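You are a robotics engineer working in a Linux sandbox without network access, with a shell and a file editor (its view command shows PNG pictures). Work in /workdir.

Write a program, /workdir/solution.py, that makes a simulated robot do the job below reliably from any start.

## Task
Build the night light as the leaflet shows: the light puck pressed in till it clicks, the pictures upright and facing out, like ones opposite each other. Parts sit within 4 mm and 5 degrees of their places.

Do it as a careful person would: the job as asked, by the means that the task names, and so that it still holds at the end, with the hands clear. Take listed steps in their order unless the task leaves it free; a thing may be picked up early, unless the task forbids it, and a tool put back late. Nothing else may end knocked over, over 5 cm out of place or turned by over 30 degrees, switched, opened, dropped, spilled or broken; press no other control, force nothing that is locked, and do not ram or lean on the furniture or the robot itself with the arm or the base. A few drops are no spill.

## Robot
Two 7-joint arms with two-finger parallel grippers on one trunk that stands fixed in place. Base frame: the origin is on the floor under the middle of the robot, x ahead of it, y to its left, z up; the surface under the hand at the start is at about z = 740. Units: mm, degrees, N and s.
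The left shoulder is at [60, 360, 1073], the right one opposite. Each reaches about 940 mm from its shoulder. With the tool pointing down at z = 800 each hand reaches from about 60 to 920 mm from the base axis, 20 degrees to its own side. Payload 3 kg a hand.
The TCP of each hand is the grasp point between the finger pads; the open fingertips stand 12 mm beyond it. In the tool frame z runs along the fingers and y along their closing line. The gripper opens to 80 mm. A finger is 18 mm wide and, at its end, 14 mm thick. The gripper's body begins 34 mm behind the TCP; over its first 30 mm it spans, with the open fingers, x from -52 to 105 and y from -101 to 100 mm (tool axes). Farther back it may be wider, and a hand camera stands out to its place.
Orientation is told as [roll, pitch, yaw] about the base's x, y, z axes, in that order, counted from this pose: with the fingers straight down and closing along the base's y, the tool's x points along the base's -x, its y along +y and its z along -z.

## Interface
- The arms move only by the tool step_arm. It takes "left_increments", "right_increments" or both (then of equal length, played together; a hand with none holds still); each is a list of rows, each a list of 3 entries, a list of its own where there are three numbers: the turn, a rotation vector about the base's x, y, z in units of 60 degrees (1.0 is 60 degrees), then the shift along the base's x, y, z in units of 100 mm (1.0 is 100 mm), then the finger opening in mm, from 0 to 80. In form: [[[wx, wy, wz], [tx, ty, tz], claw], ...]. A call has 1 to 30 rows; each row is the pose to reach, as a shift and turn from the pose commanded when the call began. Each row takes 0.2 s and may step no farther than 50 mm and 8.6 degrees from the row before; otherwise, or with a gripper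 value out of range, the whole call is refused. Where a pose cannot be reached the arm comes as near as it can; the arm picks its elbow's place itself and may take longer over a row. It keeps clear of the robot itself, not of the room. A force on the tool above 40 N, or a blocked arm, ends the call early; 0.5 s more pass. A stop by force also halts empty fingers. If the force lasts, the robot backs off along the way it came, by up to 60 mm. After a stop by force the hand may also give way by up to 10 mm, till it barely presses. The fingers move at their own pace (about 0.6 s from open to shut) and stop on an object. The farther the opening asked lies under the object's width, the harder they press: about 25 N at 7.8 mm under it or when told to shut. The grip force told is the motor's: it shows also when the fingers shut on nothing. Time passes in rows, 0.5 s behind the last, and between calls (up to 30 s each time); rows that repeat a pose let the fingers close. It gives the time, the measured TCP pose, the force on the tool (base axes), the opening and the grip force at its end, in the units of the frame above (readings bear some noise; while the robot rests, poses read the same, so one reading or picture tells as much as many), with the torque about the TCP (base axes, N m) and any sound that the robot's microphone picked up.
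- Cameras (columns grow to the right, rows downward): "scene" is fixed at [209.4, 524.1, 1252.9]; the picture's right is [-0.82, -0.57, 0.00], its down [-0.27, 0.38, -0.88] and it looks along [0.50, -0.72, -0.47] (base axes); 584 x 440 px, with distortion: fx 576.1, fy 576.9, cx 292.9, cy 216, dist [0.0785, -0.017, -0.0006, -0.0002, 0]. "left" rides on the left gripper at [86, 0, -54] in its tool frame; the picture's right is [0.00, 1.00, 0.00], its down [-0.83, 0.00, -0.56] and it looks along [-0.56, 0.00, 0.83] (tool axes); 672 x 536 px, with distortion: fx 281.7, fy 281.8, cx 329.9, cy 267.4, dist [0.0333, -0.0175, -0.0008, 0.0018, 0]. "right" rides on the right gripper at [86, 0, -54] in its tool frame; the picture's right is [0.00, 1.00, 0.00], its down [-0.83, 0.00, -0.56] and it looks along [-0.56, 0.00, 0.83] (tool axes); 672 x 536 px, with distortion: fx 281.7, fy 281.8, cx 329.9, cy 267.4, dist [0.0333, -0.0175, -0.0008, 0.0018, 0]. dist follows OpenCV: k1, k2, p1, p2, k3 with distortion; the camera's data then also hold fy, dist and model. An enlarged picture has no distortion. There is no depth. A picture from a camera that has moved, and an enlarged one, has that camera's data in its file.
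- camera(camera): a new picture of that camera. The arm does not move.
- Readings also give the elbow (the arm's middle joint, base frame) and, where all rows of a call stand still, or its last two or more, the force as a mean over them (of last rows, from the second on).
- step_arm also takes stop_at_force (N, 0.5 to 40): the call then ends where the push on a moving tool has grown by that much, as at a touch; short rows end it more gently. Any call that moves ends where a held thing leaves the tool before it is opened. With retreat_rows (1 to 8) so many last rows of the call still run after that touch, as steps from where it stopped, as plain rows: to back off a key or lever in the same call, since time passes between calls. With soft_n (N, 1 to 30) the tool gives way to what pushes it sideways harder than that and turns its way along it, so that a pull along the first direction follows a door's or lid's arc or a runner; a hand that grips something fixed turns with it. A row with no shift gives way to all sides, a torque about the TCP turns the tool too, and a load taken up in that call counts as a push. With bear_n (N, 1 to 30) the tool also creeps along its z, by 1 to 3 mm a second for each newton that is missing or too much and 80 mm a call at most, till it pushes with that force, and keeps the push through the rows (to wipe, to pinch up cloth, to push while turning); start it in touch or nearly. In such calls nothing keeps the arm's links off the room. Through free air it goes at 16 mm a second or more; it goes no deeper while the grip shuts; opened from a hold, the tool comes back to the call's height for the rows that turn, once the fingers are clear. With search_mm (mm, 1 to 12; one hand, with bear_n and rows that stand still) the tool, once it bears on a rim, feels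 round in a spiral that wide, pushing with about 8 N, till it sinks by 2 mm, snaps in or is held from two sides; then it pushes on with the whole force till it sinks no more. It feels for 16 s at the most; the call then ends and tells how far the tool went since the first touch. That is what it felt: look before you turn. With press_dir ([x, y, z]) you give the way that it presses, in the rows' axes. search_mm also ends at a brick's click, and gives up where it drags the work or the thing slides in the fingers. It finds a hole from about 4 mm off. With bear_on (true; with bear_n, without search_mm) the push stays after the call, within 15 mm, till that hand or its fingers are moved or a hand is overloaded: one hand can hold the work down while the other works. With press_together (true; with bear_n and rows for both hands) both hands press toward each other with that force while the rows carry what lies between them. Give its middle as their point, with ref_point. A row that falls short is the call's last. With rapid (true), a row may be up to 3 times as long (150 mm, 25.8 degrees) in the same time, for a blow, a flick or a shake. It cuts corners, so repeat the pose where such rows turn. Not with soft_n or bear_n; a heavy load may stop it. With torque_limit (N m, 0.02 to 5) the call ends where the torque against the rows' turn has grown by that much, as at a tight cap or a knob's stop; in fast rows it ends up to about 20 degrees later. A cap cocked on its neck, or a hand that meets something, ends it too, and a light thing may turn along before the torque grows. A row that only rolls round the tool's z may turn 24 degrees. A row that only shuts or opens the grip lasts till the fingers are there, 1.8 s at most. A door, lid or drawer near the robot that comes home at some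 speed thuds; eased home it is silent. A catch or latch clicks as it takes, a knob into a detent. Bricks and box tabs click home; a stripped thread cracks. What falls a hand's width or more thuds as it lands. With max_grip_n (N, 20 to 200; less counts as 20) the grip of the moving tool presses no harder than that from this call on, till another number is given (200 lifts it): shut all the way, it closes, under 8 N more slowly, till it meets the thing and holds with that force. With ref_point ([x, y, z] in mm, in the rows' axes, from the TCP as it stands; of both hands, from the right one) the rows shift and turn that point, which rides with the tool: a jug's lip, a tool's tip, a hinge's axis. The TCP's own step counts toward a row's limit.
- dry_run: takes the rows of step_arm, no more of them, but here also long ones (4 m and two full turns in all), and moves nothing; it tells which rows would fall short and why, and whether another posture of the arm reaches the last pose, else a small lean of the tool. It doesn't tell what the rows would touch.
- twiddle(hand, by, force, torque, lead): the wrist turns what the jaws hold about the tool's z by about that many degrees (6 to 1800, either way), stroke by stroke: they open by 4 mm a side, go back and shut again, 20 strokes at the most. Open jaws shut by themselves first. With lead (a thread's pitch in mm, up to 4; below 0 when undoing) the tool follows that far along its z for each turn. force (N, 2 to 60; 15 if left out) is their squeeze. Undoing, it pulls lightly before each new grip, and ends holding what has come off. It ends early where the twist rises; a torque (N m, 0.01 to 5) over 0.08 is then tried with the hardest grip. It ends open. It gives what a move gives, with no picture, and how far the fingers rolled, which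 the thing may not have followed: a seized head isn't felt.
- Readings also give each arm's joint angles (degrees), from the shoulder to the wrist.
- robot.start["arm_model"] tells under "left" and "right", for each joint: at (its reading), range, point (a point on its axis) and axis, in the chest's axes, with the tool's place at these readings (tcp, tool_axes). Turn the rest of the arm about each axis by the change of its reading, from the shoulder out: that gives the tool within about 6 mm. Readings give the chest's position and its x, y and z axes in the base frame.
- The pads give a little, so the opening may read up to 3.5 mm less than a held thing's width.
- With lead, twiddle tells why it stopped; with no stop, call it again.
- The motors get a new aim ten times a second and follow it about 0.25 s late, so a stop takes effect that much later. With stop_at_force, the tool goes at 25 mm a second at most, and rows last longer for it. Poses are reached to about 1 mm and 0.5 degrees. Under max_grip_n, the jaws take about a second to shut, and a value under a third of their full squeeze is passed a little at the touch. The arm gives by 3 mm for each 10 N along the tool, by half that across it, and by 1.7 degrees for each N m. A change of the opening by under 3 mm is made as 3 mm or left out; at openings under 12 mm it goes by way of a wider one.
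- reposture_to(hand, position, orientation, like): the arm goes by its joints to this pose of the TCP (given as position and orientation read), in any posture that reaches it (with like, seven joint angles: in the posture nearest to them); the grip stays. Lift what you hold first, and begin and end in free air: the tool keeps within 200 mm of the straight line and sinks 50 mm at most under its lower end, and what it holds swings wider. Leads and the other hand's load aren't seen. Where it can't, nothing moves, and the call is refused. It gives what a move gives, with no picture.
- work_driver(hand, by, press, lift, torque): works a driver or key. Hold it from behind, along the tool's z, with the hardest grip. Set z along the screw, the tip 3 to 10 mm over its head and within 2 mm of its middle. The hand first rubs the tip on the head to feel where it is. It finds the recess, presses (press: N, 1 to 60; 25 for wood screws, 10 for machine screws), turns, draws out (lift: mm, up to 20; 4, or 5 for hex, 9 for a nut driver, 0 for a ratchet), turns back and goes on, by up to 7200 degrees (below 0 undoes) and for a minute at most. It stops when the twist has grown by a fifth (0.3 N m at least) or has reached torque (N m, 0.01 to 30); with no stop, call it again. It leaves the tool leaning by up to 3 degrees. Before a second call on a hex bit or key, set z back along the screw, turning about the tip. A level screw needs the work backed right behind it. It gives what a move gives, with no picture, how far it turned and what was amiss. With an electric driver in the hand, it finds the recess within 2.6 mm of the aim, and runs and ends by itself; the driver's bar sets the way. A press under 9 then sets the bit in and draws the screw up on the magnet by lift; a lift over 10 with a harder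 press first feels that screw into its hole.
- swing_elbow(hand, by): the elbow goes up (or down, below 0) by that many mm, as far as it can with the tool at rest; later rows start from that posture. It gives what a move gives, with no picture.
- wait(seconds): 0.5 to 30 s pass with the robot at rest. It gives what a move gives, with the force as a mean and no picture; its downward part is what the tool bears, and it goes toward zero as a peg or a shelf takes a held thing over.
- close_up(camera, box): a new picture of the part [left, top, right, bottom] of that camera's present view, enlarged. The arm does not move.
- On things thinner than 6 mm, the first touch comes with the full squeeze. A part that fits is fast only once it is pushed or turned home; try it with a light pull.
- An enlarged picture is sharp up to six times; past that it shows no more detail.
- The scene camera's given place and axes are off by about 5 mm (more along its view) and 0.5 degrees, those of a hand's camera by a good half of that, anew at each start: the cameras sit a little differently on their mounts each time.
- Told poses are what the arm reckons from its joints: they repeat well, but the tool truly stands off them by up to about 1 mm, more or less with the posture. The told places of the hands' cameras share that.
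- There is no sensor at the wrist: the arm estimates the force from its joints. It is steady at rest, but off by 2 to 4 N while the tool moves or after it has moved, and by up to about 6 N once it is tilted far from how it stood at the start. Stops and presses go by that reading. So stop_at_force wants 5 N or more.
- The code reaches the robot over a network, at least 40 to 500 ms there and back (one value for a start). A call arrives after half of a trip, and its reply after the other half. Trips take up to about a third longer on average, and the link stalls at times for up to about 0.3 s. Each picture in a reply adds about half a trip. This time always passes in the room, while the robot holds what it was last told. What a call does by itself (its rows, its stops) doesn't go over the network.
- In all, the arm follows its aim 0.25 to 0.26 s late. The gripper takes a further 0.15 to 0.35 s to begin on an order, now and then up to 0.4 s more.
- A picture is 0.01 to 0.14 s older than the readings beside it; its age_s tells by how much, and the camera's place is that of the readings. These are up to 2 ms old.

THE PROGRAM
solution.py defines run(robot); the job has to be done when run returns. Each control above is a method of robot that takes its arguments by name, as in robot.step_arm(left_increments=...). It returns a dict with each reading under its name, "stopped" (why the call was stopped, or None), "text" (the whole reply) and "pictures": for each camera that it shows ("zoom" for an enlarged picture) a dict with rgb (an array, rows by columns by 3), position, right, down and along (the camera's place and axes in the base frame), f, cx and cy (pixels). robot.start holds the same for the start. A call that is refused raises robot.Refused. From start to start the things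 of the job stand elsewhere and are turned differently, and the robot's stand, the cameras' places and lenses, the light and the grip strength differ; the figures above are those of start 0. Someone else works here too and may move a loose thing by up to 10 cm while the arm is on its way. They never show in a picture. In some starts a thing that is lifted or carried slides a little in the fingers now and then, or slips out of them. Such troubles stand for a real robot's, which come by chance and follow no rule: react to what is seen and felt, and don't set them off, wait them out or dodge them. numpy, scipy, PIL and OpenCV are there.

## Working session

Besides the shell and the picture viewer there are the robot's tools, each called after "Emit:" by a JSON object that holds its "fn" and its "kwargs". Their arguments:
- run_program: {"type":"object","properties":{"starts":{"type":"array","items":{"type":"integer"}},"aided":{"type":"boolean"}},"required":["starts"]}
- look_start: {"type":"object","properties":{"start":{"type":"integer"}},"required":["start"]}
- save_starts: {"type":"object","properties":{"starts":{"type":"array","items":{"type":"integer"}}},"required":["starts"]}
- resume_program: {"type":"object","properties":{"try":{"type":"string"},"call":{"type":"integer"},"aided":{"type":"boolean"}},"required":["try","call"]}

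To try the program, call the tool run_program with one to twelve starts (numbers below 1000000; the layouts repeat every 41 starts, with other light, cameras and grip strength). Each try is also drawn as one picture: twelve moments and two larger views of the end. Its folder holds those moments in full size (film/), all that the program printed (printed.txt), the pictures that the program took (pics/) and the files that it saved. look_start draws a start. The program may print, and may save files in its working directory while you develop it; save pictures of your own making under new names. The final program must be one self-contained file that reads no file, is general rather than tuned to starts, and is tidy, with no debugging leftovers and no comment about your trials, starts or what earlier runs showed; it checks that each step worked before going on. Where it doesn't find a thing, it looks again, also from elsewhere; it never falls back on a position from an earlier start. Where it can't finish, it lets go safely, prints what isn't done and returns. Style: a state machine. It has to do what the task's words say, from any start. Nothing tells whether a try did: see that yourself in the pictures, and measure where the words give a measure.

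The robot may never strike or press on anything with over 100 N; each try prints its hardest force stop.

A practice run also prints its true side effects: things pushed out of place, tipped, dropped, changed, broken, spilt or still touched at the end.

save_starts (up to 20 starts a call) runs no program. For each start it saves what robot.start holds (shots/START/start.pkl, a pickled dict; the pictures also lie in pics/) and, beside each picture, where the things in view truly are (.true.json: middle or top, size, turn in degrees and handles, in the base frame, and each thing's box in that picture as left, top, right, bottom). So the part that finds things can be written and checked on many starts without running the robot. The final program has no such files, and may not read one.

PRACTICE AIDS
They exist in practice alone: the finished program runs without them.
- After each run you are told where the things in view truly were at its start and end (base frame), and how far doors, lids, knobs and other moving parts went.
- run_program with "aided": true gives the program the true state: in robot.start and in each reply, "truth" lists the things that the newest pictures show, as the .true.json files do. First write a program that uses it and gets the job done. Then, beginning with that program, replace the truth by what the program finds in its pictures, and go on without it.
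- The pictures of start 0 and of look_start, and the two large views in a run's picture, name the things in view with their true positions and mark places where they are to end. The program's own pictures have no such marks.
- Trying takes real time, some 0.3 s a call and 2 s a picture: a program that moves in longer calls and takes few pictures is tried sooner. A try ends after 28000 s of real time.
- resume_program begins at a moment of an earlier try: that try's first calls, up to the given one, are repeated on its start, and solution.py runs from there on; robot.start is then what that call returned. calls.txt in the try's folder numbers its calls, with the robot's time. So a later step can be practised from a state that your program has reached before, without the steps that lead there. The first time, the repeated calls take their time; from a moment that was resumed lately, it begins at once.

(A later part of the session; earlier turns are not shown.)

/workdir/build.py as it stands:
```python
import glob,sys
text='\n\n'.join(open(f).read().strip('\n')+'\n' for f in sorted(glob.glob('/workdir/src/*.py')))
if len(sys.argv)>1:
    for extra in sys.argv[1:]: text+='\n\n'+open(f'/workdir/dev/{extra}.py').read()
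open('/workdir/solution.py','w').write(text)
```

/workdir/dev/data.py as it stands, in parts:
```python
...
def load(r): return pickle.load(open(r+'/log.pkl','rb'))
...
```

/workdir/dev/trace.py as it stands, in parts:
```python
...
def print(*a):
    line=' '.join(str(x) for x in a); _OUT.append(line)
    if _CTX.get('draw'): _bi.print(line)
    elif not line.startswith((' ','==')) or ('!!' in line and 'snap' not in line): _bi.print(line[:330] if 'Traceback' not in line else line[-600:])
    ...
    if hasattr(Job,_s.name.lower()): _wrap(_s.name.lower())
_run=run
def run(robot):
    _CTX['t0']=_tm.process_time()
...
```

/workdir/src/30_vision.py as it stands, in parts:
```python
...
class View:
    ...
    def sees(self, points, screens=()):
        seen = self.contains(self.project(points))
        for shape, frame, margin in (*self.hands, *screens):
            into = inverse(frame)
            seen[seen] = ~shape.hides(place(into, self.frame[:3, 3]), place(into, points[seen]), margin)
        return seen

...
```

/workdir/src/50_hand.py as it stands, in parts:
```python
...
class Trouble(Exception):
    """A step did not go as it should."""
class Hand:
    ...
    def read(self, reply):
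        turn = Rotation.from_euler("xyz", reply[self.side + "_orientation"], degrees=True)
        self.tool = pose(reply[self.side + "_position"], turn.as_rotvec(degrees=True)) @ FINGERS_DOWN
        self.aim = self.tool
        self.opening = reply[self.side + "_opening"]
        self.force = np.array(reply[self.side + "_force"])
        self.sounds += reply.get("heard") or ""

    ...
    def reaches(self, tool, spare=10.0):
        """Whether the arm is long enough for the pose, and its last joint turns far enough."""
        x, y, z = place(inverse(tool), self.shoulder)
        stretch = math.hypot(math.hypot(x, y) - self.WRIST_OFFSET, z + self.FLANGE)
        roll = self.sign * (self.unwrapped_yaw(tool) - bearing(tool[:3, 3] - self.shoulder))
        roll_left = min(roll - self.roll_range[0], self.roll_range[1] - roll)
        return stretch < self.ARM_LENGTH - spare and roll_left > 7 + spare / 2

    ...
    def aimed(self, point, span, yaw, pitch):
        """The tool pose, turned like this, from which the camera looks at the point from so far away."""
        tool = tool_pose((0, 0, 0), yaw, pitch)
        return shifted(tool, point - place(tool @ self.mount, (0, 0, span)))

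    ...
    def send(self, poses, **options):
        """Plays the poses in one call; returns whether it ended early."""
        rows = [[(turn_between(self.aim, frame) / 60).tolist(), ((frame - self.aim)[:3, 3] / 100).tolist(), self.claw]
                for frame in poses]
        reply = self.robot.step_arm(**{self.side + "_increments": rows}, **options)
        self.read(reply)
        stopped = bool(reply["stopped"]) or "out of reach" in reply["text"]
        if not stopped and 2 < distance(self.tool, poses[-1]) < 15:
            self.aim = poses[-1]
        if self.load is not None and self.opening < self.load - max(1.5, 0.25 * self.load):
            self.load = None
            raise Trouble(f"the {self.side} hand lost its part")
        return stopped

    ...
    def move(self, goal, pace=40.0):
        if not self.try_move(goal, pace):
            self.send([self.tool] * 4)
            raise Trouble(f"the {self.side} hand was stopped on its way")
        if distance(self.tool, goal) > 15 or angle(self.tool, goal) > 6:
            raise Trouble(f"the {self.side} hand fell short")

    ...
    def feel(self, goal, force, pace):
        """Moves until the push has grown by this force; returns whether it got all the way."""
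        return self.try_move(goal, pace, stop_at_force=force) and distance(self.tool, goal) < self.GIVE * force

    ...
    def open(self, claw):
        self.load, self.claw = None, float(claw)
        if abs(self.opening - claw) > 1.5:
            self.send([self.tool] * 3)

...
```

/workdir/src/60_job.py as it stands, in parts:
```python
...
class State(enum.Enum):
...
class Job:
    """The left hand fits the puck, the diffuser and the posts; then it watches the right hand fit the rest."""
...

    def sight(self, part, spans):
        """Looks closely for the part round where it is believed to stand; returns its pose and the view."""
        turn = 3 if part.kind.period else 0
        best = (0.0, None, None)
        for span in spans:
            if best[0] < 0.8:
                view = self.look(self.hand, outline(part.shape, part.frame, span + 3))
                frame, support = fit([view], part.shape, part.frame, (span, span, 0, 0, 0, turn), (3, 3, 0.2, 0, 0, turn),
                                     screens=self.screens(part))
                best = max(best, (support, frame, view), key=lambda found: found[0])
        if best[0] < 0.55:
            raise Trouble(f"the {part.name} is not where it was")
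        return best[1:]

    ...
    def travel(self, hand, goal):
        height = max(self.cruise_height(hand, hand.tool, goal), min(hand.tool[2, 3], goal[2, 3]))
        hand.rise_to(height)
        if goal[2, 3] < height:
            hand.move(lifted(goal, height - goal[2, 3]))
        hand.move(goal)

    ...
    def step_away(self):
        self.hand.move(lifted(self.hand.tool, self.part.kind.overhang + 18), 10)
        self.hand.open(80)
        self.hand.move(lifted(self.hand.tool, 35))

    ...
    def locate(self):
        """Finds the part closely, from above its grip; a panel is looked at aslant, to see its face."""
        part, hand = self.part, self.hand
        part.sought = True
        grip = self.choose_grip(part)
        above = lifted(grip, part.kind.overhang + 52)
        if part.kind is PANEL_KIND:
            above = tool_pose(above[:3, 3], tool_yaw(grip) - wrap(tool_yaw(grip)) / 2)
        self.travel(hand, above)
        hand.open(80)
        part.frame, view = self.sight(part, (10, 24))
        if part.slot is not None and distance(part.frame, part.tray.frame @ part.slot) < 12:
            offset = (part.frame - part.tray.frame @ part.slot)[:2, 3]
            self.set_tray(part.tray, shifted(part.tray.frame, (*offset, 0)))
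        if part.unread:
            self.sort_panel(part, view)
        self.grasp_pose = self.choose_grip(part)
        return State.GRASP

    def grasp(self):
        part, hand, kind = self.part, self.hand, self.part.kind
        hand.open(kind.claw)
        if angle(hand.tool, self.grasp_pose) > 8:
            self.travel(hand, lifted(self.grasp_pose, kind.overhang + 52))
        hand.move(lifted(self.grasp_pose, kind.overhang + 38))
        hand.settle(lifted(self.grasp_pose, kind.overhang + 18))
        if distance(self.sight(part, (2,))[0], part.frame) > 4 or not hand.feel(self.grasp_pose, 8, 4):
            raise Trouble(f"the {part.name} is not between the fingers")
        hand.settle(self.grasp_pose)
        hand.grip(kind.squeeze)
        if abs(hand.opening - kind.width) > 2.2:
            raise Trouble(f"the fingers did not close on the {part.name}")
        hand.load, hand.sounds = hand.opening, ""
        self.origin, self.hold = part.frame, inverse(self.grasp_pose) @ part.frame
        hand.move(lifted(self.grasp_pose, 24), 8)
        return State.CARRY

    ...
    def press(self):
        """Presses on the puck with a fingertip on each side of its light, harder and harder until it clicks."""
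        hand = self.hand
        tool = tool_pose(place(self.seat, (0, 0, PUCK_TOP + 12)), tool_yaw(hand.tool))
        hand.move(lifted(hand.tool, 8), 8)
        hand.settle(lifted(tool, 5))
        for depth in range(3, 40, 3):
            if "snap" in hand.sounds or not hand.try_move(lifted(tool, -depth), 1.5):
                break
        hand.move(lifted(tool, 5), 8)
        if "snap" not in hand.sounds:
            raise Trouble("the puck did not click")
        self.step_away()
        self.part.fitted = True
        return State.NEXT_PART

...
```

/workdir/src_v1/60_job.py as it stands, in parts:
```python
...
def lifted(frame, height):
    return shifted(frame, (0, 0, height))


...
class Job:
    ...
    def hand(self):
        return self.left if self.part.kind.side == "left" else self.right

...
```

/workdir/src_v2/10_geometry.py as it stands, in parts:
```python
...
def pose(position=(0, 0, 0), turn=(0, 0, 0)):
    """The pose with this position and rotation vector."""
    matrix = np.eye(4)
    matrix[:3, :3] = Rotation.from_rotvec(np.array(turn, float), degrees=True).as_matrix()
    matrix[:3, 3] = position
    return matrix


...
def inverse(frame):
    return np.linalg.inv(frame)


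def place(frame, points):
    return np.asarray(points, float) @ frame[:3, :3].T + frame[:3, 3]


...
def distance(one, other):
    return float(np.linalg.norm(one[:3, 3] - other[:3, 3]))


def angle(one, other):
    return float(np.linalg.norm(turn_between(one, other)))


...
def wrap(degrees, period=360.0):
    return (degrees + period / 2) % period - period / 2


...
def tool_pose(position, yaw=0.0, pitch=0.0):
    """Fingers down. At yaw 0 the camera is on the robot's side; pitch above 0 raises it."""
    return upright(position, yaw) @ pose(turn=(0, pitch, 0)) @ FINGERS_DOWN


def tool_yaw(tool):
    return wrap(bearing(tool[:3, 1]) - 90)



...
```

```bash
cd /workdir && python3 - <<'E'
p='src/60_job.py';s=open(p).read()
s=s.replace('''    def sight(self, part, spans):
''','''    def shows(self, part, tool):
        """The share of the part that other things leave in view of the camera, from this tool pose."""
        into = inverse(tool)
        screens = [(shape, into @ frame, margin) for shape, frame, margin in self.screens(part)]
        return self.hand.lens.sees(place(into @ part.frame, part.shape.skin), screens).mean()

    def sight(self, part, spans):
''')
s=s.replace('''            above = tool_pose(above[:3, 3], tool_yaw(grip) - wrap(tool_yaw(grip)) / 2)
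        self.travel(hand, above)
''','''            above = tool_pose(above[:3, 3], tool_yaw(grip) - wrap(tool_yaw(grip)) / 2)
        spots = [above] + [hand.aimed(place(part.frame, part.shape.middle), 230, yaw, 0) for yaw in (0, 45, -45, 90, -90)]
        spots = [spot for spot in spots if hand.reaches(spot, 2) and self.shows(part, spot) > 0.4] or [above]
        self.travel(hand, spots[(self.visits[State.LOCATE, part] - 1) % len(spots)])
''')
s=s.replace('''        if angle(hand.tool, self.grasp_pose) > 8:
''','''        if angle(hand.tool, self.grasp_pose) > 8 or distance(hand.tool, self.grasp_pose) > kind.overhang + 70:
''')
s=s.replace('''        if distance(self.sight(part, (2,))[0], part.frame) > 4 or not hand.feel(self.grasp_pose, 8, 4):
''','''        moved = self.shows(part, hand.tool) > 0.4 and distance(self.sight(part, (2,))[0], part.frame) > 4
        if moved or not hand.feel(self.grasp_pose, 8, 4):
''')
open(p,'w').write(s)
p='dev/trace.py';s=open(p).read()
s=s.replace("_run=run\n","""_shows=Job.shows
def _sh(self,part,tool):
    v=_shows(self,part,tool); print(f"    shows {part.name} {v:.2f}"); return v
Job.shows=_sh
_run=run
""")
open(p,'w').write(s)
E
python3 build.py trace && python3 -c "import solution"
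```

```text
(no output)
```

Emit:
{"fn": "run_program", "kwargs": {"starts": [133,134,171,205,206,207,208,209], "aided": true}}

```text
start 133: the program ran to its end; ended at 725 s after 397 calls; force stops 0; side effects: none; picture: runs/020_start133/film.png
truly, at the start (base frame, mm): lamp base middle [841.0, -80.0, 750.0], turned -70.0 degrees; yellow diffuser middle [675.0, 64.0, 772.0], turned 161.0 degrees; lamp post middle [766.0, 198.0, 794.0], turned -94.0 degrees; lamp post middle [763.0, 154.0, 794.0], turned -94.0 degrees; lamp post middle [760.0, 111.0, 794.0], turned -94.0 degrees; lamp post middle [757.0, 67.0, 794.0], turned -94.0 degrees; whale panel middle [803.0, -255.0, 785.0], turned -86.0 degrees; jellyfish panel middle [757.0, -258.0, 785.0], turned -86.0 degrees; jellyfish panel middle [665.0, -264.0, 785.0], turned -86.0 degrees; whale panel middle [711.0, -261.0, 785.0], turned -86.0 degrees; lamp roof middle [742.0, -377.0, 768.0], turned -86.0 degrees; light puck middle [670.0, 179.0, 761.0], turned -94.0 degrees; beige lamp tray middle [707.0, 137.0, 749.0], turned -94.0 degrees; green lamp tray middle [739.0, -325.0, 751.0], turned -86.0 degrees; night light leaflet middle [1026.0, 19.0, 873.0], turned -90.0 degrees
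truly, at the end (base frame, mm): lamp base middle [654.0, -50.0, 750.0], turned -71.0 degrees; yellow diffuser middle [655.0, -50.0, 800.0], turned 150.0 degrees; lamp post middle [598.0, -23.0, 796.0], turned -71.0 degrees; lamp post middle [627.0, -106.0, 796.0], turned 19.0 degrees; lamp post middle [682.0, 6.0, 796.0], turned 19.0 degrees; lamp post middle [710.0, -77.0, 796.0], turned 19.0 degrees; whale panel middle [639.0, -8.0, 801.0], turned -161.0 degrees; jellyfish panel middle [613.0, -64.0, 801.0], turned -71.0 degrees; jellyfish panel middle [696.0, -36.0, 801.0], turned 109.0 degrees; whale panel middle [669.0, -92.0, 801.0], turned 19.0 degrees; lamp roof middle [655.0, -50.0, 863.0], turned -161.0 degrees; light puck middle [654.0, -50.0, 771.0], turned -103.0 degrees
MAKE_ROOM: the base is not where it was
The night light is built.

start 134: the program ran to its end; ended at 604 s after 405 calls; force stops 0; side effects: none; picture: runs/020_start134/film.png
truly, at the start (base frame, mm): lamp base middle [730.0, -28.0, 750.0], turned -164.0 degrees; yellow diffuser middle [676.0, 155.0, 772.0], turned -24.0 degrees; lamp post middle [786.0, 246.0, 794.0], turned -90.0 degrees; lamp post middle [786.0, 202.0, 794.0], turned -90.0 degrees; lamp post middle [786.0, 158.0, 794.0], turned -90.0 degrees; lamp post middle [786.0, 114.0, 794.0], turned -90.0 degrees; whale panel middle [803.0, -242.0, 785.0], turned -102.0 degrees; jellyfish panel middle [758.0, -232.0, 785.0], turned -102.0 degrees; jellyfish panel middle [668.0, -212.0, 785.0], turned -102.0 degrees; whale panel middle [713.0, -222.0, 785.0], turned -102.0 degrees; lamp roof middle [710.0, -342.0, 768.0], turned -102.0 degrees; light puck middle [691.0, 220.0, 761.0],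 turned -90.0 degrees; green lamp tray middle [721.0, -291.0, 751.0], turned -102.0 degrees; beige lamp tray middle [731.0, 180.0, 749.0], turned -90.0 degrees
truly, at the end (base frame, mm): lamp base middle [681.0, -13.0, 750.0], turned -163.0 degrees; yellow diffuser middle [682.0, -13.0, 800.0], turned -23.0 degrees; lamp post middle [626.0, 16.0, 796.0], turned -73.0 degrees; lamp post middle [652.0, -68.0, 796.0], turned 17.0 degrees; lamp post middle [711.0, 41.0, 796.0], turned 16.0 degrees; lamp post middle [736.0, -43.0, 796.0], turned 17.0 degrees; whale panel middle [669.0, 29.0, 801.0], turned -163.0 degrees; jellyfish panel middle [639.0, -26.0, 801.0], turned -73.0 degrees; jellyfish panel middle [724.0, -1.0, 801.0], turned 107.0 degrees; whale panel middle [694.0, -55.0, 801.0], turned 17.0 degrees; lamp roof middle [681.0, -13.0, 862.0], turned -164.0 degrees; light puck middle [681.0, -13.0, 771.0], turned -94.0 degrees
  !![36] l [690.8 220.7 895.5] [ -0.1   0.3 -15.1] F [-1.   0.6 -0.8] o 0.0 21.4  stopped in row 3 (left hand): the held thing left the tool; the commanded pose is now the measured one thud q [ 12  29   0 105   0  46  -3]
CARRY: the left hand lost its part
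The night light is built.

start 171: the program ran to its end; ended at 579 s after 390 calls; force stops 0; side effects: none; picture: runs/020_start171/film.png
truly, at the start (base frame, mm): lamp base middle [736.0, -30.0, 750.0], turned 47.0 degrees; yellow diffuser middle [698.0, 208.0, 772.0], turned 92.0 degrees; lamp post middle [736.0, 246.0, 794.0], turned -90.0 degrees; lamp post middle [736.0, 202.0, 794.0], turned -90.0 degrees; lamp post middle [736.0, 158.0, 794.0], turned -90.0 degrees; lamp post middle [736.0, 114.0, 794.0], turned -90.0 degrees; whale panel middle [771.0, -260.0, 785.0], turned -114.0 degrees; jellyfish panel middle [729.0, -241.0, 785.0], turned -114.0 degrees; jellyfish panel middle [645.0, -205.0, 785.0], turned -114.0 degrees; whale panel middle [687.0, -223.0, 785.0], turned -114.0 degrees; lamp roof middle [661.0, -340.0, 768.0], turned -114.0 degrees; light puck middle [621.0, 237.0, 761.0], turned 69.0 degrees; green lamp tray middle [681.0, -293.0, 751.0], turned -114.0 degrees; beige lamp tray middle [681.0, 180.0, 749.0], turned -90.0 degrees
truly, at the end (base frame, mm): lamp base middle [674.0, -33.0, 750.0], turned 35.0 degrees; yellow diffuser middle [674.0, -33.0, 800.0], turned -113.0 degrees; lamp post middle [685.0, 28.0, 796.0], turned -144.0 degrees; lamp post middle [613.0, -23.0, 796.0], turned -56.0 degrees; lamp post middle [736.0, -44.0, 796.0], turned -56.0 degrees; lamp post middle [663.0, -95.0, 796.0], turned -55.0 degrees; whale panel middle [710.0, -8.0, 801.0], turned 126.0 degrees; jellyfish panel middle [649.0, 3.0, 801.0], turned -146.0 degrees; jellyfish panel middle [699.0, -69.0, 801.0], turned 35.0 degrees; whale panel middle [638.0, -59.0, 801.0], turned -55.0 degrees; lamp roof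 middle [674.0, -34.0, 862.0], turned -144.0 degrees; light puck middle [674.0, -33.0, 771.0], turned 55.0 degrees; green lamp tray middle [681.0, -292.0, 751.0], turned -113.0 degrees
The night light is built.

start 205: the program ran to its end; ended at 587 s after 400 calls; force stops 0; side effects: none; picture: runs/020_start205/film.png
truly, at the start (base frame, mm): lamp base middle [661.0, -70.0, 750.0], turned -162.0 degrees; yellow diffuser middle [629.0, 130.0, 772.0], turned -28.0 degrees; lamp post middle [695.0, 247.0, 794.0], turned -99.0 degrees; lamp post middle [688.0, 204.0, 794.0], turned -99.0 degrees; lamp post middle [681.0, 160.0, 794.0], turned -99.0 degrees; lamp post middle [674.0, 117.0, 794.0], turned -99.0 degrees; whale panel middle [725.0, -257.0, 785.0], turned -106.0 degrees; jellyfish panel middle [680.0, -244.0, 785.0], turned -106.0 degrees; jellyfish panel middle [592.0, -219.0, 785.0], turned -106.0 degrees; whale panel middle [636.0, -232.0, 785.0], turned -106.0 degrees; lamp roof middle [626.0, -351.0, 768.0], turned -106.0 degrees; light puck middle [644.0, 202.0, 761.0], turned -10.0 degrees; beige lamp tray middle [630.0, 190.0, 749.0], turned -99.0 degrees; green lamp tray middle [640.0, -301.0, 751.0], turned -106.0 degrees; night light leaflet middle [964.0, 8.0, 873.0], turned -79.0 degrees
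truly, at the end (base frame, mm): lamp base middle [653.0, -61.0, 750.0], turned -163.0 degrees; yellow diffuser middle [653.0, -61.0, 800.0], turned -26.0 degrees; lamp post middle [598.0, -32.0, 796.0], turned -73.0 degrees; lamp post middle [624.0, -116.0, 796.0], turned 18.0 degrees; lamp post middle [682.0, -6.0, 796.0], turned 17.0 degrees; lamp post middle [708.0, -90.0, 796.0], turned 17.0 degrees; whale panel middle [639.0, -19.0, 801.0], turned -163.0 degrees; jellyfish panel middle [611.0, -74.0, 801.0], turned -73.0 degrees; jellyfish panel middle [695.0, -49.0, 801.0], turned 108.0 degrees; whale panel middle [666.0, -103.0, 801.0], turned 17.0 degrees; lamp roof middle [653.0, -61.0, 863.0], turned -163.0 degrees; light puck middle [653.0, -61.0, 771.0], turned -8.0 degrees; green lamp tray middle [639.0, -301.0, 751.0], turned -106.0 degrees; beige lamp tray middle [630.0, 190.0, 749.0], turned -99.0 degrees
The night light is built.

start 206: the program ran to its end; ended at 597 s after 378 calls; force stops 0; side effects: none; picture: runs/020_start206/film.png
truly, at the start (base frame, mm): lamp base middle [741.0, -25.0, 750.0], turned -140.0 degrees; yellow diffuser middle [678.0, 180.0, 772.0], turned 11.0 degrees; lamp post middle [780.0, 293.0, 794.0], turned -93.0 degrees; lamp post middle [778.0, 249.0, 794.0], turned -93.0 degrees; lamp post middle [776.0, 206.0, 794.0], turned -93.0 degrees; lamp post middle [774.0, 162.0, 794.0], turned -93.0 degrees; whale panel middle [826.0, -207.0, 785.0], turned -97.0 degrees; jellyfish panel middle [780.0, -201.0, 785.0], turned -97.0 degrees; jellyfish panel middle [689.0, -190.0, 785.0], turned -97.0 degrees; whale panel middle [735.0, -196.0, 785.0], turned -97.0 degrees; lamp roof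 middle [743.0, -316.0, 768.0], turned -97.0 degrees; light puck middle [684.0, 272.0, 761.0], turned -93.0 degrees; green lamp tray middle [749.0, -264.0, 751.0], turned -97.0 degrees; beige lamp tray middle [722.0, 230.0, 749.0], turned -93.0 degrees
truly, at the end (base frame, mm): lamp base middle [702.0, 16.0, 750.0], turned -139.0 degrees; yellow diffuser middle [702.0, 17.0, 800.0], turned 8.0 degrees; lamp post middle [640.0, 21.0, 796.0], turned -139.0 degrees; lamp post middle [698.0, -45.0, 796.0], turned -49.0 degrees; lamp post middle [706.0, 79.0, 796.0], turned -48.0 degrees; lamp post middle [764.0, 13.0, 796.0], turned -49.0 degrees; whale panel middle [672.0, 50.0, 801.0], turned -139.0 degrees; jellyfish panel middle [669.0, -12.0, 801.0], turned -49.0 degrees; jellyfish panel middle [736.0, 46.0, 801.0], turned 131.0 degrees; whale panel middle [732.0, -16.0, 801.0], turned 41.0 degrees; lamp roof middle [703.0, 17.0, 862.0], turned -139.0 degrees; light puck middle [702.0, 16.0, 771.0], turned -98.0 degrees
The night light is built.

start 207: the program ran to its end; ended at 561 s after 372 calls; force stops 0; side effects: none; picture: runs/020_start207/film.png
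truly, at the start (base frame, mm): lamp base middle [621.0, 22.0, 750.0], turned 173.0 degrees; yellow diffuser middle [616.0, 178.0, 772.0], turned -148.0 degrees; lamp post middle [689.0, 298.0, 794.0], turned -86.0 degrees; lamp post middle [692.0, 254.0, 794.0], turned -86.0 degrees; lamp post middle [695.0, 210.0, 794.0], turned -86.0 degrees; lamp post middle [699.0, 166.0, 794.0], turned -86.0 degrees; whale panel middle [700.0, -149.0, 785.0], turned -90.0 degrees; jellyfish panel middle [654.0, -149.0, 785.0], turned -90.0 degrees; jellyfish panel middle [562.0, -149.0, 785.0], turned -90.0 degrees; whale panel middle [608.0, -149.0, 785.0], turned -90.0 degrees; lamp roof middle [631.0, -267.0, 768.0], turned -90.0 degrees; light puck middle [596.0, 265.0, 761.0], turned -86.0 degrees; beige lamp tray middle [639.0, 228.0, 749.0], turned -86.0 degrees; green lamp tray middle [631.0, -215.0, 751.0], turned -90.0 degrees
truly, at the end (base frame, mm): lamp base middle [622.0, 24.0, 750.0], turned -157.0 degrees; yellow diffuser middle [622.0, 23.0, 800.0], turned -155.0 degrees; lamp post middle [564.0, 47.0, 796.0], turned -67.0 degrees; lamp post middle [599.0, -34.0, 796.0], turned 24.0 degrees; lamp post middle [645.0, 82.0, 796.0], turned 23.0 degrees; lamp post middle [679.0, 1.0, 796.0], turned 23.0 degrees; whale panel middle [605.0, 65.0, 801.0], turned -157.0 degrees; jellyfish panel middle [581.0, 7.0, 801.0], turned -67.0 degrees; jellyfish panel middle [663.0, 41.0, 801.0], turned 113.0 degrees; whale panel middle [639.0, -16.0, 801.0], turned 24.0 degrees; lamp roof middle [622.0, 24.0, 862.0], turned -157.0 degrees; light puck middle [622.0, 24.0, 771.0], turned -96.0 degrees; beige lamp tray middle [639.0, 228.0, 749.0], turned -86.0 degrees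; green lamp tray middle [629.0, -215.0, 751.0], turned -90.0 degrees
The night light is built.

start 208: the program ran to its end; ended at 578 s after 392 calls; force stops 0; side effects: none; picture: runs/020_start208/film.png
truly, at the start (base frame, mm): lamp base middle [683.0, 28.0, 750.0], turned -102.0 degrees; yellow diffuser middle [649.0, 223.0, 772.0], turned -161.0 degrees; lamp post middle [684.0, 346.0, 794.0], turned -87.0 degrees; lamp post middle [686.0, 302.0, 794.0], turned -87.0 degrees; lamp post middle [688.0, 258.0, 794.0], turned -87.0 degrees; lamp post middle [691.0, 214.0, 794.0], turned -87.0 degrees; whale panel middle [721.0, -114.0, 785.0], turned -91.0 degrees; jellyfish panel middle [675.0, -113.0, 785.0], turned -91.0 degrees; jellyfish panel middle [583.0, -112.0, 785.0], turned -91.0 degrees; whale panel middle [629.0, -113.0, 785.0], turned -91.0 degrees; lamp roof middle [651.0, -231.0, 768.0], turned -91.0 degrees; light puck middle [588.0, 303.0, 761.0], turned -155.0 degrees; green lamp tray middle [651.0, -179.0, 751.0], turned -91.0 degrees; beige lamp tray middle [632.0, 277.0, 749.0], turned -87.0 degrees; night light leaflet middle [965.0, 42.0, 873.0], turned -96.0 degrees
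truly, at the end (base frame, mm): lamp base middle [684.0, 36.0, 750.0], turned -65.0 degrees; yellow diffuser middle [684.0, 36.0, 800.0], turned -16.0 degrees; lamp post middle [625.0, 57.0, 796.0], turned -65.0 degrees; lamp post middle [662.0, -23.0, 796.0], turned 25.0 degrees; lamp post middle [705.0, 94.0, 796.0], turned 25.0 degrees; lamp post middle [742.0, 14.0, 796.0], turned 25.0 degrees; whale panel middle [666.0, 76.0, 801.0], turned -155.0 degrees; jellyfish panel middle [643.0, 17.0, 801.0], turned -65.0 degrees; jellyfish panel middle [724.0, 54.0, 801.0], turned 115.0 degrees; whale panel middle [703.0, -4.0, 801.0], turned 25.0 degrees; lamp roof middle [683.0, 36.0, 863.0], turned -155.0 degrees; light puck middle [684.0, 36.0, 771.0], turned -162.0 degrees; beige lamp tray middle [632.0, 277.0, 749.0], turned -87.0 degrees
The night light is built.

start 209: the program ran to its end; ended at 307 s after 219 calls; force stops 0; side effects: none; picture: runs/020_start209/film.png
truly, at the start (base frame, mm): lamp base middle [755.0, -13.0, 750.0], turned -25.0 degrees; yellow diffuser middle [669.0, 172.0, 772.0], turned -6.0 degrees; lamp post middle [787.0, 297.0, 794.0], turned -93.0 degrees; lamp post middle [785.0, 254.0, 794.0], turned -93.0 degrees; lamp post middle [783.0, 210.0, 794.0], turned -93.0 degrees; lamp post middle [781.0, 166.0, 794.0], turned -93.0 degrees; whale panel middle [804.0, -208.0, 785.0], turned -108.0 degrees; jellyfish panel middle [760.0, -193.0, 785.0], turned -108.0 degrees; jellyfish panel middle [673.0, -164.0, 785.0], turned -108.0 degrees; whale panel middle [716.0, -179.0, 785.0], turned -108.0 degrees; lamp roof middle [701.0, -298.0, 768.0], turned -108.0 degrees; light puck middle [691.0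, 276.0, 761.0], turned -93.0 degrees; green lamp tray middle [717.0, -249.0, 751.0], turned -108.0 degrees; beige lamp tray middle [729.0, 234.0, 749.0], turned -93.0 degrees
truly, at the end (base frame, mm): lamp base middle [688.0, 16.0, 750.0], turned -49.0 degrees; yellow diffuser middle [669.0, 172.0, 772.0], turned -6.0 degrees; lamp post middle [787.0, 297.0, 794.0], turned -93.0 degrees; lamp post middle [785.0, 254.0, 794.0], turned -93.0 degrees; lamp post middle [783.0, 210.0, 794.0], turned -93.0 degrees; lamp post middle [781.0, 166.0, 794.0], turned -93.0 degrees; whale panel middle [804.0, -208.0, 785.0], turned -108.0 degrees; jellyfish panel middle [760.0, -193.0, 785.0], turned -108.0 degrees; jellyfish panel middle [673.0, -164.0, 785.0], turned -108.0 degrees; whale panel middle [716.0, -179.0, 785.0], turned -108.0 degrees; lamp roof middle [701.0, -298.0, 768.0], turned -108.0 degrees; light puck middle [688.0, 16.0, 771.0], turned -98.0 degrees
PRESS: the left hand fell short
ALIGN: the puck would not line up
SURVEY: not everything was found
SURVEY: not everything was found
SURVEY: not everything was found
SURVEY: not everything was found
SURVEY: not everything was found
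SURVEY: not everything was found
Not fitted: puck, diffuser, post, post, post, post, panel, panel, panel, panel, roof
```

```bash
cd /workdir && grep -v shows runs/020_start209/trace.txt | sed -n '/== insert puck/,$p' | head -60 | cut -c1-220; echo; grep -v shows runs/020_start133/trace.txt | sed -n '/== make_room/,/== next_part/p' | head -40 | cut -c1-200
```

```text
== insert puck [47] cpu 8
    [48] l [693.5  13.  786.3] [  0.4   1.2 -19.3] F [0.  0.2 2.6] o 13.2 26.1 {'stop_at_force': 8}   q [25 53  5 80 -6 48 12]
    [49] l [693.4  12.9 786.2] [  0.1   1.1 -19.3] F [-1.2  0.9  2.8] o 13.2 25.6 {'stop_at_force': 8} stopped in row 7 (left hand): the force on the tool changed by as much as was asked; the commanded pose now lies on t
    [50] l [693.7  12.8 785.8] [  0.1   1.5 -19.3] F [-1.2  0.6  1.5] o 20.2 0.2    q [25 53  5 80 -5 49 12]
   short 1.8
== press puck [50] cpu 8
    [51] l [692.9  13.1 793. ] [  0.2   1.6 -19.3] F [-0.2  0.9  0.1] o 20.2 0.0    q [25 52  5 80 -5 49 12]
    [52] l [693.2  12.7 789.4] [ -0.1  -0.2 -19.3] F [-0.3  1.1  0.8] o 20.2 0.1    q [25 52  5 82 -6 46 12]
    [53] l [692.9  13.  788.2] [ -0.1  -0.2 -19.3] F [-0.1  1.3  0.9] o 20.2 0.1    q [25 52  5 82 -6 46 12]
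    [54] l [693.6  12.5 785.3] [  0.    0.1 -19.3] F [-2.3  2.1  9.6] o 20.2 0.0    q [25 53  5 81 -6 46 12]
    [55] l [693.8  12.2 785.2] [  0.    0.1 -19.3] F [-4.4  3.3 14.9] o 20.2 0.0    q [25 53  5 81 -6 46 12]
    [56] l [694.5  11.9 785.1] [  0.   -0.1 -19.3] F [-4.8  3.7 19.6] o 20.2 0.2    q [25 53  5 81 -6 46 12]
    [57] l [694.6  11.8 785. ] [  0.   -0.1 -19.3] F [-6.8  5.2 24.8] o 20.2 0.7    q [25 53  5 81 -6 46 12]
  !![58] l [694.7  11.4 784.2] [  0.   -0.1 -19.3] F [-8.   5.6 28. ] o 20.2 0.3   snap q [25 53  5 81 -6 46 12]
    [59] l [694.6  11.5 784.2] [ -0.1  -0.4 -19.3] F [ 2.5 -2.  18.3] o 20.2 0.3    q [25 53  5 81 -6 46 12]
    [60] l [692.8  12.8 788.8] [  0.    0.  -19.3] F [-0.9  0.8 -0.3] o 20.2 0.0    q [25 52  5 82 -6 46 12]
PRESS: the left hand fell short
== survey puck [60] cpu 8
    [61] l [692.8  12.7 788.8] [  0.    0.  -19.3] F [-0.8  0.7 -0.4] o 28.3 0.0    q [25 52  5 82 -6 46 12]
    [62] l [692.3  13.  940.2] [  0.    0.  -19.3] F [-1.   0.1 -1.7] o 28.3 0.0    q [24 38  6 82 -4 60 12]
    [63] l [692.4  13.  940.3] [  0.    0.  -19.3] F [-1.2  0.1 -1.7] o 79.7 0.0    q [24 38  6 82 -4 60 12]
    [64] l [ 699.9  200.3 1070.6] [-0.2 -0.2  0.2] F [-0.1  0.5 -0.8] o 79.7 0.0    q [14 20  0 92  0 68 14]
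    [65] r [ 700.1 -129.9 1070.7] [-0.2  0.3  0.2] F [0.2 0.2 0.7] o 50.2 0.0    q [12 24 10 85 -4 71 22]
    fit[67] PUCK at [694.74  13.74 754.06] yaw 41.0 lean [ 0. -0.] moved [2.24 1.24 0.06] [ 0. -0.  0.] support 0.69
    fit[67] DIFFUSER at [670.25 172.33 744.03] yaw 0.0 lean [-0. -0.] moved [ 5.25 -0.17  0.03] [-0. -0.  0.] support 0.78
    fit[67] ROOF at [ 702.41 -298.58  743.9 ] yaw -18.4 lean [ 0. -0.] moved [ 2.41 -3.58 -0.1 ] [ 0.   -0.   -1.37] support 0.81
== make_room puck [67] cpu 13
== next_part puck [67] cpu 13
    [68] r [ 419.4 -400.1 1059.5] [ 0.1 -0.2 -0.1] F [0.5 0.9 1.2] o 50.2 0.0    q [ -2 -33  -4 152  -2  60  -4]
== locate puck [68] cpu 13
    [69] l [650.6  14.5 906.7] [0.  0.  0.1] F [-0.7  1.7  0.8] o 79.7 0.0    q [26 34  4 95 -3 51 32]
    fit[70] PUCK at [692.08  13.64 754.09] yaw 41.0 lean [ 0. -0.] moved [-2.67 -0.1   0.03] [ 0. -0. -0.] support 0.72
    fit[71] PUCK at [692.05  13.62 754.12] yaw 41.0 lean [ 0. -0.] moved [-2.7  -0.12  0.06] [ 0. -0. -0.] support 0.65
== grasp puck [71] cpu 13
    [72] l [649.9  13.8 905.3] [0.  0.  0.2] F [-0.9  1.9  1.2] o 32.4 0.1    q [27 34  4 95 -3 51 32]
    [73] l [692.4  14.  873.9] [  0.1   0.1 -19. ] F [-2.1 -0.2  1.7] o 32.4 0.2    q [23 44  7 83 -6 53 13]
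    [74] l [692.6  12.3 839.4] [  0.1   0.2 -19.1] F [0.6 1.9 0.7] o 32.4 0.0    q [23 47  7 83 -7 50 13]
    [75] l [691.6  14.3 826.3] [  0.   -0.4 -19.1] F [0.1 1.  0.6] o 32.4 0.0    q [23 48  7 84 -7 48 13]
    [76] l [692.2  13.7 806.3] [  0.1   0.1 -19.1] F [-1.6  0.6  0.3] o 32.4 0.0    q [24 50  6 83 -7 48 13]
    fit[77] PUCK at [693.14  13.66 754.12] yaw 41.0 lean [ 0. -0.] moved [1.06 0.03 0.02] [ 0.  0. -0.] support 0.94
    [78] l [692.4  13.8 785. ] [  0.1   0.1 -19.1] F [-1.5  0.6  2.1] o 32.4 0.1 {'stop_at_force': 8}   q [24 53  6 82 -7 46 13]
    [79] l [692.   13.1 785.1] [ -0.3   0.2 -18.7] F [-1.1  0.5  2. ] o 32.4 0.2    q [24 53  6 82 -7 46 14]
    [80] l [692.   13.1 785.1] [ -0.3   0.2 -18.8] F [-0.9  0.6  2.1] o 13.2 26.1 {'max_grip_n': 40}   q [24 53  6 82 -7 46 14]
    [81] l [691.7  13.8 810.4] [  0.1  -0.3 -19.2] F [ 0.3  1.3 -2.9] o 13.2 26.2    q [24 49  6 84 -7 47 13]
== carry puck [81] cpu 13
    [82] l [691.7  14.4 894.1] [  0.   -0.1 -19.1] F [-0.6  0.5 -2. ] o 13.2 25.7    q [23 42  7 84 -6 55 13]
    [83] l [692.8  12.2 895.9] [  0.   -0.2 -19.1] F [-1.2  0.8 -2.8] o 13.2 26.7    q [23 42  7 83 -6 55 13]
    [84] l [692.6  12.5 811.5] [  0.1   0.1 -18.6] F [ 0.1 -0.3 -2.1] o 13.2 26.2    q [24 50  6 83 -7 48 14]
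== align puck [84] cpu 13
    fit[85] BASE at [693.65   6.44 740.22] yaw 41.4 lean [0. 0.] moved [ 1.15 -6.06  0.22] [0.   0.   0.36] support 0.65
    fit[86] PUCK at [700.21   9.97 777.64] yaw 41.5 lean [-1.24 -4.  ] moved [ 7.65 -2.6  -2.36] [-1.37 -4.07 -0.01] support 0.80
    fit[86] PUCK at [700.34   9.6  777.37] yaw 41.5 lean [-1.26 -3.8 ] moved [ 7.78 -2.98  3.62] [-1.38 -3.86 -0.01] support 0.79
    [87] l [689.2   9.  800.2] [ -0.1   4.3 -18.6] F [-0.6  0.6 -2.5] o 13.2 26.2    q [24 53  7 77 -6 54 13]
    [88] l [687.3   7.1 799.7] [ -0.1   4.3 -18.6] F [ 0.6  0.6 -2.5] o 13.2 26.2    q [24 53  7 78 -6 54 13]
    [89] l [688.4   8.1 798.9] [ -0.1   4.3 -18.6] F [ 0.1  0.6 -2. ] o 13.2 25.6    q [24 53  7 78 -6 54 13]
    fit[90] BASE at [692.86  12.18 739.79] yaw 41.7 lean [0. 0.] moved [-0.79  5.74 -0.43] [-0.   0.   0.3] support 0.68
    fit[91] PUCK at [693.72   6.2  764.48] yaw 41.4 lean [-0.16 -0.12] moved [ 0.12 -0.05 -0.06] [-0.07 -0.16  0.  ] support 0.80
    fit[91] PUCK at [686.17   8.91 761.32] yaw 41.4 lean [-0.39 -1.29] moved [-6.98  2.51  3.01] [-0.3  -1.33 -0.01] support 0.67
    [92] l [687.9  14.4 799.2] [ -0.1   4.3 -18.6] F [-0.2 -1.4 -2.6] o 13.2 25.9    q [24 52  7 79 -6 53 13]
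    fit[93] BASE at [692.37  18.43 740.01] yaw 41.6 lean [0. 0.] moved [-0.49  6.25  0.22] [ 0.    0.   -0.01] support 0.67

== make_room puck [6] cpu 6
    [7] l [ 420.   400.1 1058.7] [-0.1  0.2 -0.1] F [ 0.  -0.3 -0.3] o 80.1 0.0    q [  1 -33  -7 152  -4  61  -3]
    [8] r [807.4 -91.4 873.8] [ -0.1  -0.1 108.9] F [ 0.7 -0.4 -2.2] o 80.1 0.2    q [ 10  64  22  49 -20  70 -82]
    [9] r [807.5 -92.4 849.7] [ -0.1   0.3 108.9] F [-0.8  0.2 -1.2] o 80.1 0.0    q [ 10  66  21  49 -21  68 -82]
    [10] r [808.1 -91.7 849. ] [ -0.1   0.3 108.9] F [-0.7 -0.2 -1. ] o 50.0 0.1    q [ 10  67  21  48 -21  68 -82]
    fit[11] BASE at [841.21 -80.63 740.15] yaw 19.8 lean [-0. -0.] moved [-1.29 -0.63  0.15] [-0.  -0.   0.8] support 0.96
    [12] r [806.8 -92.8 790.5] [  0.   -0.1 109.7] F [ 0.5  0.3 -1.5] o 50.0 0.1    q [ 10  72  20  46 -21  64 -84]
    fit[13] BASE at [842.08 -78.57 740.31] yaw 20.7 lean [-0. -0.] moved [0.86 2.06 0.16] [-0.   -0.    0.88] support 0.04
MAKE_ROOM: the base is not where it was
== survey puck [13] cpu 9
    [14] r [806.8 -93.  790.7] [  0.   -0.1 110. ] F [ 0.6  0.5 -1.1] o 58.1 0.0    q [ 10  72  20  46 -21  64 -84]
    [15] r [806.5 -93.  939. ] [  0.   -0.1 110. ] F [ 1.7 -0.5 -1.4] o 58.1 0.1    q [ 10  60  22  46 -19  76 -84]
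    [16] r [806.6 -92.9 939.4] [  0.   -0.1 110. ] F [ 1.2 -0.3 -1. ] o 80.1 0.1    q [ 10  60  22  46 -19  76 -84]
    [17] r [ 699.6 -130.3 1069.4] [-0.1 -0.2 -0.4] F [ 0.8 -0.8 -1.1] o 80.1 0.0    q [13 24  8 86 -4 70 22]
    [18] l [ 700.2  200.7 1070.9] [0.1 0.  0. ] F [-0.2  1.   0.4] o 80.1 0.1    q [11 20  4 92 -1 68 15]
    fit[20] DIFFUSER at [676.36  62.84 743.9 ] yaw -0.0 lean [0. 0.] moved [ 1.36 -2.16 -0.1 ] [ 0.  0. -0.] support 0.76
    fit[20] ROOF at [ 739.51 -378.11  743.98] yaw 3.1 lean [-0.  0.] moved [ 2.01 -5.61 -0.02] [-0.    0.   -1.88] support 0.95
    [21] r [ 560.6 -359.2 1070.9] [ 0.4 10.1  0.4] F [ 0.3 -0.9 -2.2] o 80.1 0.0    q [  0  -2   0 119   0  73   0]
    [22] l [ 560.7  258.8 1069.3] [ 0.2 10.2  0. ] F [-1.6 -0.2  0.7] o 80.1 0.1    q [  8   0   3 117   2  73  10]
    fit[24] PUCK at [671.4  178.41 743.51] yaw -0.0 lean [ 0. -0.] moved [ 1.4  -1.59 -0.49] [ 0. -0. -0.] support 0.81
    fit[24] DIFFUSER at [676.14  63.09 743.75] yaw -0.0 lean [0. 0.] moved [ 1.14 -1.91 -0.25] [ 0.  0. -0.] support 0.79
    fit[24] ROOF at [ 740.57 -378.73  743.43] yaw 3.4 lean [-0. -0.] moved [ 5.57 -1.23 -0.57] [-0.   -0.   -1.59] support 0.98
== make_room puck [24] cpu 22
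    [25] l [ 419.   400.1 1059.9] [-0.3 -0.1  0.3] F [0.1 0.1 0.1] o 80.1 0.1    q [  0 -33  -6 152  -4  61  -3]
    [26] r [717.8 -72.9 875.4] [ -0.1   0.3 109.1] F [-0.7  0.5 -2. ] o 80.1 0.0    q [  8  44  20  84 -17  54 -76]
    [27] r [716.7 -71.7 848.2] [  0.   -0.2 109.1] F [-0.1 -1.  -0.2] o 80.1 0.0    q [  9  47  19  84 -18  52 -76]
    [28] r [716.9 -72.4 848. ] [  0.1  -0.2 109.1] F [-0.3 -0.5 -0.9] o 50.0 0.0    q [  8  47  19  84 -18  52 -76]
    fit[29] BASE at [753.85 -59.14 739.88] yaw 19.3 lean [-0. -0.] moved [ 1.35  0.86 -0.12] [-0.   -0.    0.33] support 0.99
    [30] r [719.5 -71.3 790.6] [ -0.4   0.1 109.1] F [ 0.5 -1.1 -1.6] o 50.0 0.1    q [ 10  53  18  82 -19  47 -75]
    fit[31] BASE at [754.3  -59.27 740.32] yaw 19.4 lean [-0. -0.] moved [ 0.46 -0.13  0.44] [-0.   -0.    0.05] support 1.00
    [32] r [718.4 -71.5 768.6] [  0.3  -0.2 109.1] F [ 1.   0.2 -0.5] o 50.0 0.1 {'stop_at_force': 8}   q [ 10  56  17  81 -19  46 -75]
    [33] r [718.3 -71.5 768.5] [  0.3  -0.2 109.1] F [ 1.5 -0.4 -0.6] o 35.0 24.6 {'max_grip_n': 25}   q [ 10  56  17  81 -20  46 -75]
    [34] r [622.8 -62.4 768. ] [  0.1   0.2 109.1] F [ 1.  -0.4 -0.9] o 35.0 24.6 {'stop_at_force': 15}   q [ 11  44  17 105 -22  35 -68]
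    [35] r [616.7 -61.5 768.2] [ -0.2   0.1 109. ] F [-0.3  0.2 -1.3] o 35.0 23.6 {'stop_at_force': 15}   q [ 11  43  18 106 -22  34 -67]
    [36] r [616.7 -61.5 769.3] [ -0.2   0.1 109.1] F [-0.2  0.6 -0.8] o 50.0 0.0    q [ 11  43  18 106 -22  34 -67]
    [37] r [617.6 -60.9 847.9] [ -0.2   0.1 109. ] F [-0.1  0.2 -2. ] o 50.0 0.0    q [  8  34  21 108 -18  41 -69]
    fit[38] BASE at [653.3  -49.55 739.79] yaw 18.9 lean [-0. -0.] moved [ 1.51 -0.08 -0.21] [-0.   -0.   -0.13] support 0.96
== make_room puck [38] cpu 24
== next_part puck [38] cpu 24
```

```bash
cd /workdir && python3 dev/judge.py runs/020_* | grep -v 'leaflet\|spool\|coil\|hub\|lamp base\|parts tray' | cut -c1-260; for r in runs/020_*; do awk '/^== locate/{n=0;printf "%s ",$3} /^== grasp/{n=9} /shows/{ if(n==0||n==9) printf "%s ",$3; n++}' $r/trace.txt; echo; done
```

```text
## 020_start133 OK (12 seen) ['71:snap'] calls 397 t 724.3 {'make_room': 3, 'survey': 2, 'withdraw': 1}
## 020_start134 OK (12 seen) ['36:thud', '77:snap'] calls 405 t 603.4 {'carry': 12, 'grasp': 12, 'locate': 12, 'make_room': 3, 'next_part': 13, 'survey': 2, 'withdraw': 1}
## 020_start171 OK (13 seen) ['58:snap'] calls 390 t 578.7 {'withdraw': 1}
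## 020_start205 OK (14 seen) ['61:snap'] calls 400 t 586.8 {'withdraw': 1}
## 020_start206 OK (12 seen) ['49:snap'] calls 378 t 597.3 {'withdraw': 1}
## 020_start207 OK (14 seen) ['53:snap'] calls 372 t 560.6 {'withdraw': 1}
## 020_start208 OK (13 seen) ['60:snap'] calls 392 t 577.9 {'withdraw': 1}
## 020_start209 BAD [('yellow diffuser', [-130.2, 88.0], 744.0, 0, 0), ('lamp post', [103.1, 215.1], 745.0, -44, 0), ('lamp post', [72.0, 185.3], 745.0, -44, 0), ('lamp post', [40.1, 155.0], 745.0, -44, 0), ('lamp post', [8.2, 124.6], 745.0, -44, 0), ('whale p
      [103] light puck [560, 260, 1056] yaw -79 tilt 10
      [107] light puck [657, 132, 1058] yaw -79 tilt 15
      [131] light puck [558, 261, 1056] yaw -79 tilt 9
puck 1.00 1.00 diffuser 1.00 1.00 post 0.70 0.51 post 0.70 0.51 post 0.70 0.51 post 0.85 0.85 panel 0.64 0.65 panel 0.64 0.64 panel 0.64 0.65 panel 0.64 0.65 roof 1.00 1.00 
puck 1.00 1.00 puck 1.00 1.00 diffuser 1.00 1.00 post 0.70 0.51 post 0.70 0.51 post 0.70 0.51 post 0.85 0.85 panel 0.64 0.65 panel 0.64 0.64 panel 0.64 0.64 panel 0.64 0.64 roof 1.00 1.00 
puck 1.00 1.00 diffuser 0.65 0.40 post 0.68 0.49 post 0.68 0.49 post 0.68 0.49 post 0.85 0.85 panel 0.64 0.64 panel 0.64 0.64 panel 0.64 0.64 panel 0.64 0.65 roof 1.00 1.00 
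puck 0.79 1.00 diffuser 1.00 1.00 post 0.71 0.53 post 0.71 0.52 post 0.71 0.51 post 0.85 0.85 panel 0.64 0.65 panel 0.64 0.65 panel 0.64 0.65 panel 0.64 0.65 roof 1.00 1.00 
puck 1.00 1.00 diffuser 1.00 1.00 post 0.67 0.49 post 0.67 0.49 post 0.67 0.49 post 0.85 0.85 panel 0.64 0.65 panel 0.64 0.65 panel 0.64 0.65 panel 0.64 0.65 roof 1.00 1.00 
puck 1.00 1.00 diffuser 1.00 1.00 post 0.68 0.50 post 0.68 0.50 post 0.68 0.50 post 0.85 0.85 panel 0.64 0.64 panel 0.64 0.64 panel 0.64 0.64 panel 0.64 0.64 roof 1.00 1.00 
puck 1.00 1.00 diffuser 1.00 1.00 post 0.70 0.51 post 0.70 0.51 post 0.70 0.51 post 0.85 0.85 panel 0.64 0.65 panel 0.64 0.65 panel 0.64 0.65 panel 0.64 0.65 roof 1.00 1.00 
puck 1.00 1.00 puck 0.79 0.79 
```

```bash
cd /workdir && python3 - <<'E'
import pickle,glob,re,collections,numpy as np
C=collections.Counter()
for d in glob.glob('runs/01[4-9]_*')+glob.glob('runs/020_*'):
    try: st,log=pickle.load(open(d+'/log.pkl','rb'))
    except: continue
    for n,k,r in log:
        if n!='step_arm': continue
        t=r['text'].split('\n')
        for l in t:
            if re.match(r'^(clock|left_|right_|chest|truth|picture|camera)',l.strip()): continue
            C[re.sub(r'-?\d+\.?\d*','#',l).replace('left','S').replace('right','S')[:330]]+=1
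for k,v in C.most_common(25): print(v,k)
st,log=pickle.load(open('runs/020_start209/log.pkl','rb'))
for i in range(52,60): print(i+1,np.round(log[i][1]['left_increments'][-1][1],4)*100,len(log[i][1]['left_increments']),log[i][2]['left_position'])
E
```

```text
13757 S joints allow a turn about the tool's z of: [#, #]
296 stopped in row # (S hand): the force on the tool changed by as much as was asked; the commanded pose now lies on the row's line, as far along as the tool got
251 stops so far: #, the hardest at # N
44 heard: snap
38 heard: thud
7 stopped in row # (S hand): the held thing S the tool; the commanded pose is now the measured one
2 S hand out of reach, approached as far as the arm can: row # (row #: the arm would meet the other arm; short by # mm and # degrees)
1 heard: thud, thud
1 stopped in row # (S hand): the force on the tool passed its limit at # N (the readings are from after the stop); the commanded pose is now the measured one
53 [-0.5   0.28 -0.85] 2 [692.9, 13.0, 788.2]
54 [-0.2  -0.02 -7.65] 6 [693.6, 12.5, 785.3]
55 [ 0.  0. -3.] 2 [693.8, 12.2, 785.2]
56 [ 0.  0. -3.] 2 [694.5, 11.9, 785.1]
57 [ 0.  0. -3.] 2 [694.6, 11.8, 785.0]
58 [ 0.  0. -3.] 2 [694.7, 11.4, 784.2]
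59 [-2.    1.58  4.35] 1 [694.6, 11.5, 784.2]
60 [ 1.9  -1.48 16.15] 2 [692.8, 12.8, 788.8]
```

```bash
cd /workdir && grep -h snap runs/0{14,15,16,17,18,19,20}_*/trace.txt | sed 's/.*F \[\(.*\)\] o.*/\1/' | awk '{print int($NF)}' | sort -n | tr '\n' ' '; python3 - <<'E'
p='src/50_hand.py';s=open(p).read()
s=s.replace("if not stopped and 2 < distance(self.tool, poses[-1]) < 15:","if not stopped and distance(self.tool, poses[-1]) > 2:")
open(p,'w').write(s)
p='src/60_job.py';s=open(p).read()
s=s.replace('''        hand.move(lifted(tool, 5), 8)
        if "snap" not in hand.sounds:
            raise Trouble("the puck did not click")
        self.step_away()
        self.part.fitted = True
''','''        self.part.fitted = "snap" in hand.sounds
        hand.move(lifted(tool, 5), 8)
        if not self.part.fitted:
            raise Trouble("the puck did not click")
        self.step_away()
''')
open(p,'w').write(s)
E
python3 build.py trace
```

```text
2 14 15 15 16 16 17 17 17 17 17 18 18 18 19 19 19 19 19 19 20 20 20 21 21 21 21 21 21 21 22 22 22 22 22 22 23 23 23 24 24 26 28 28 grep: runs/017_*/trace.txt: No such file or directory
```

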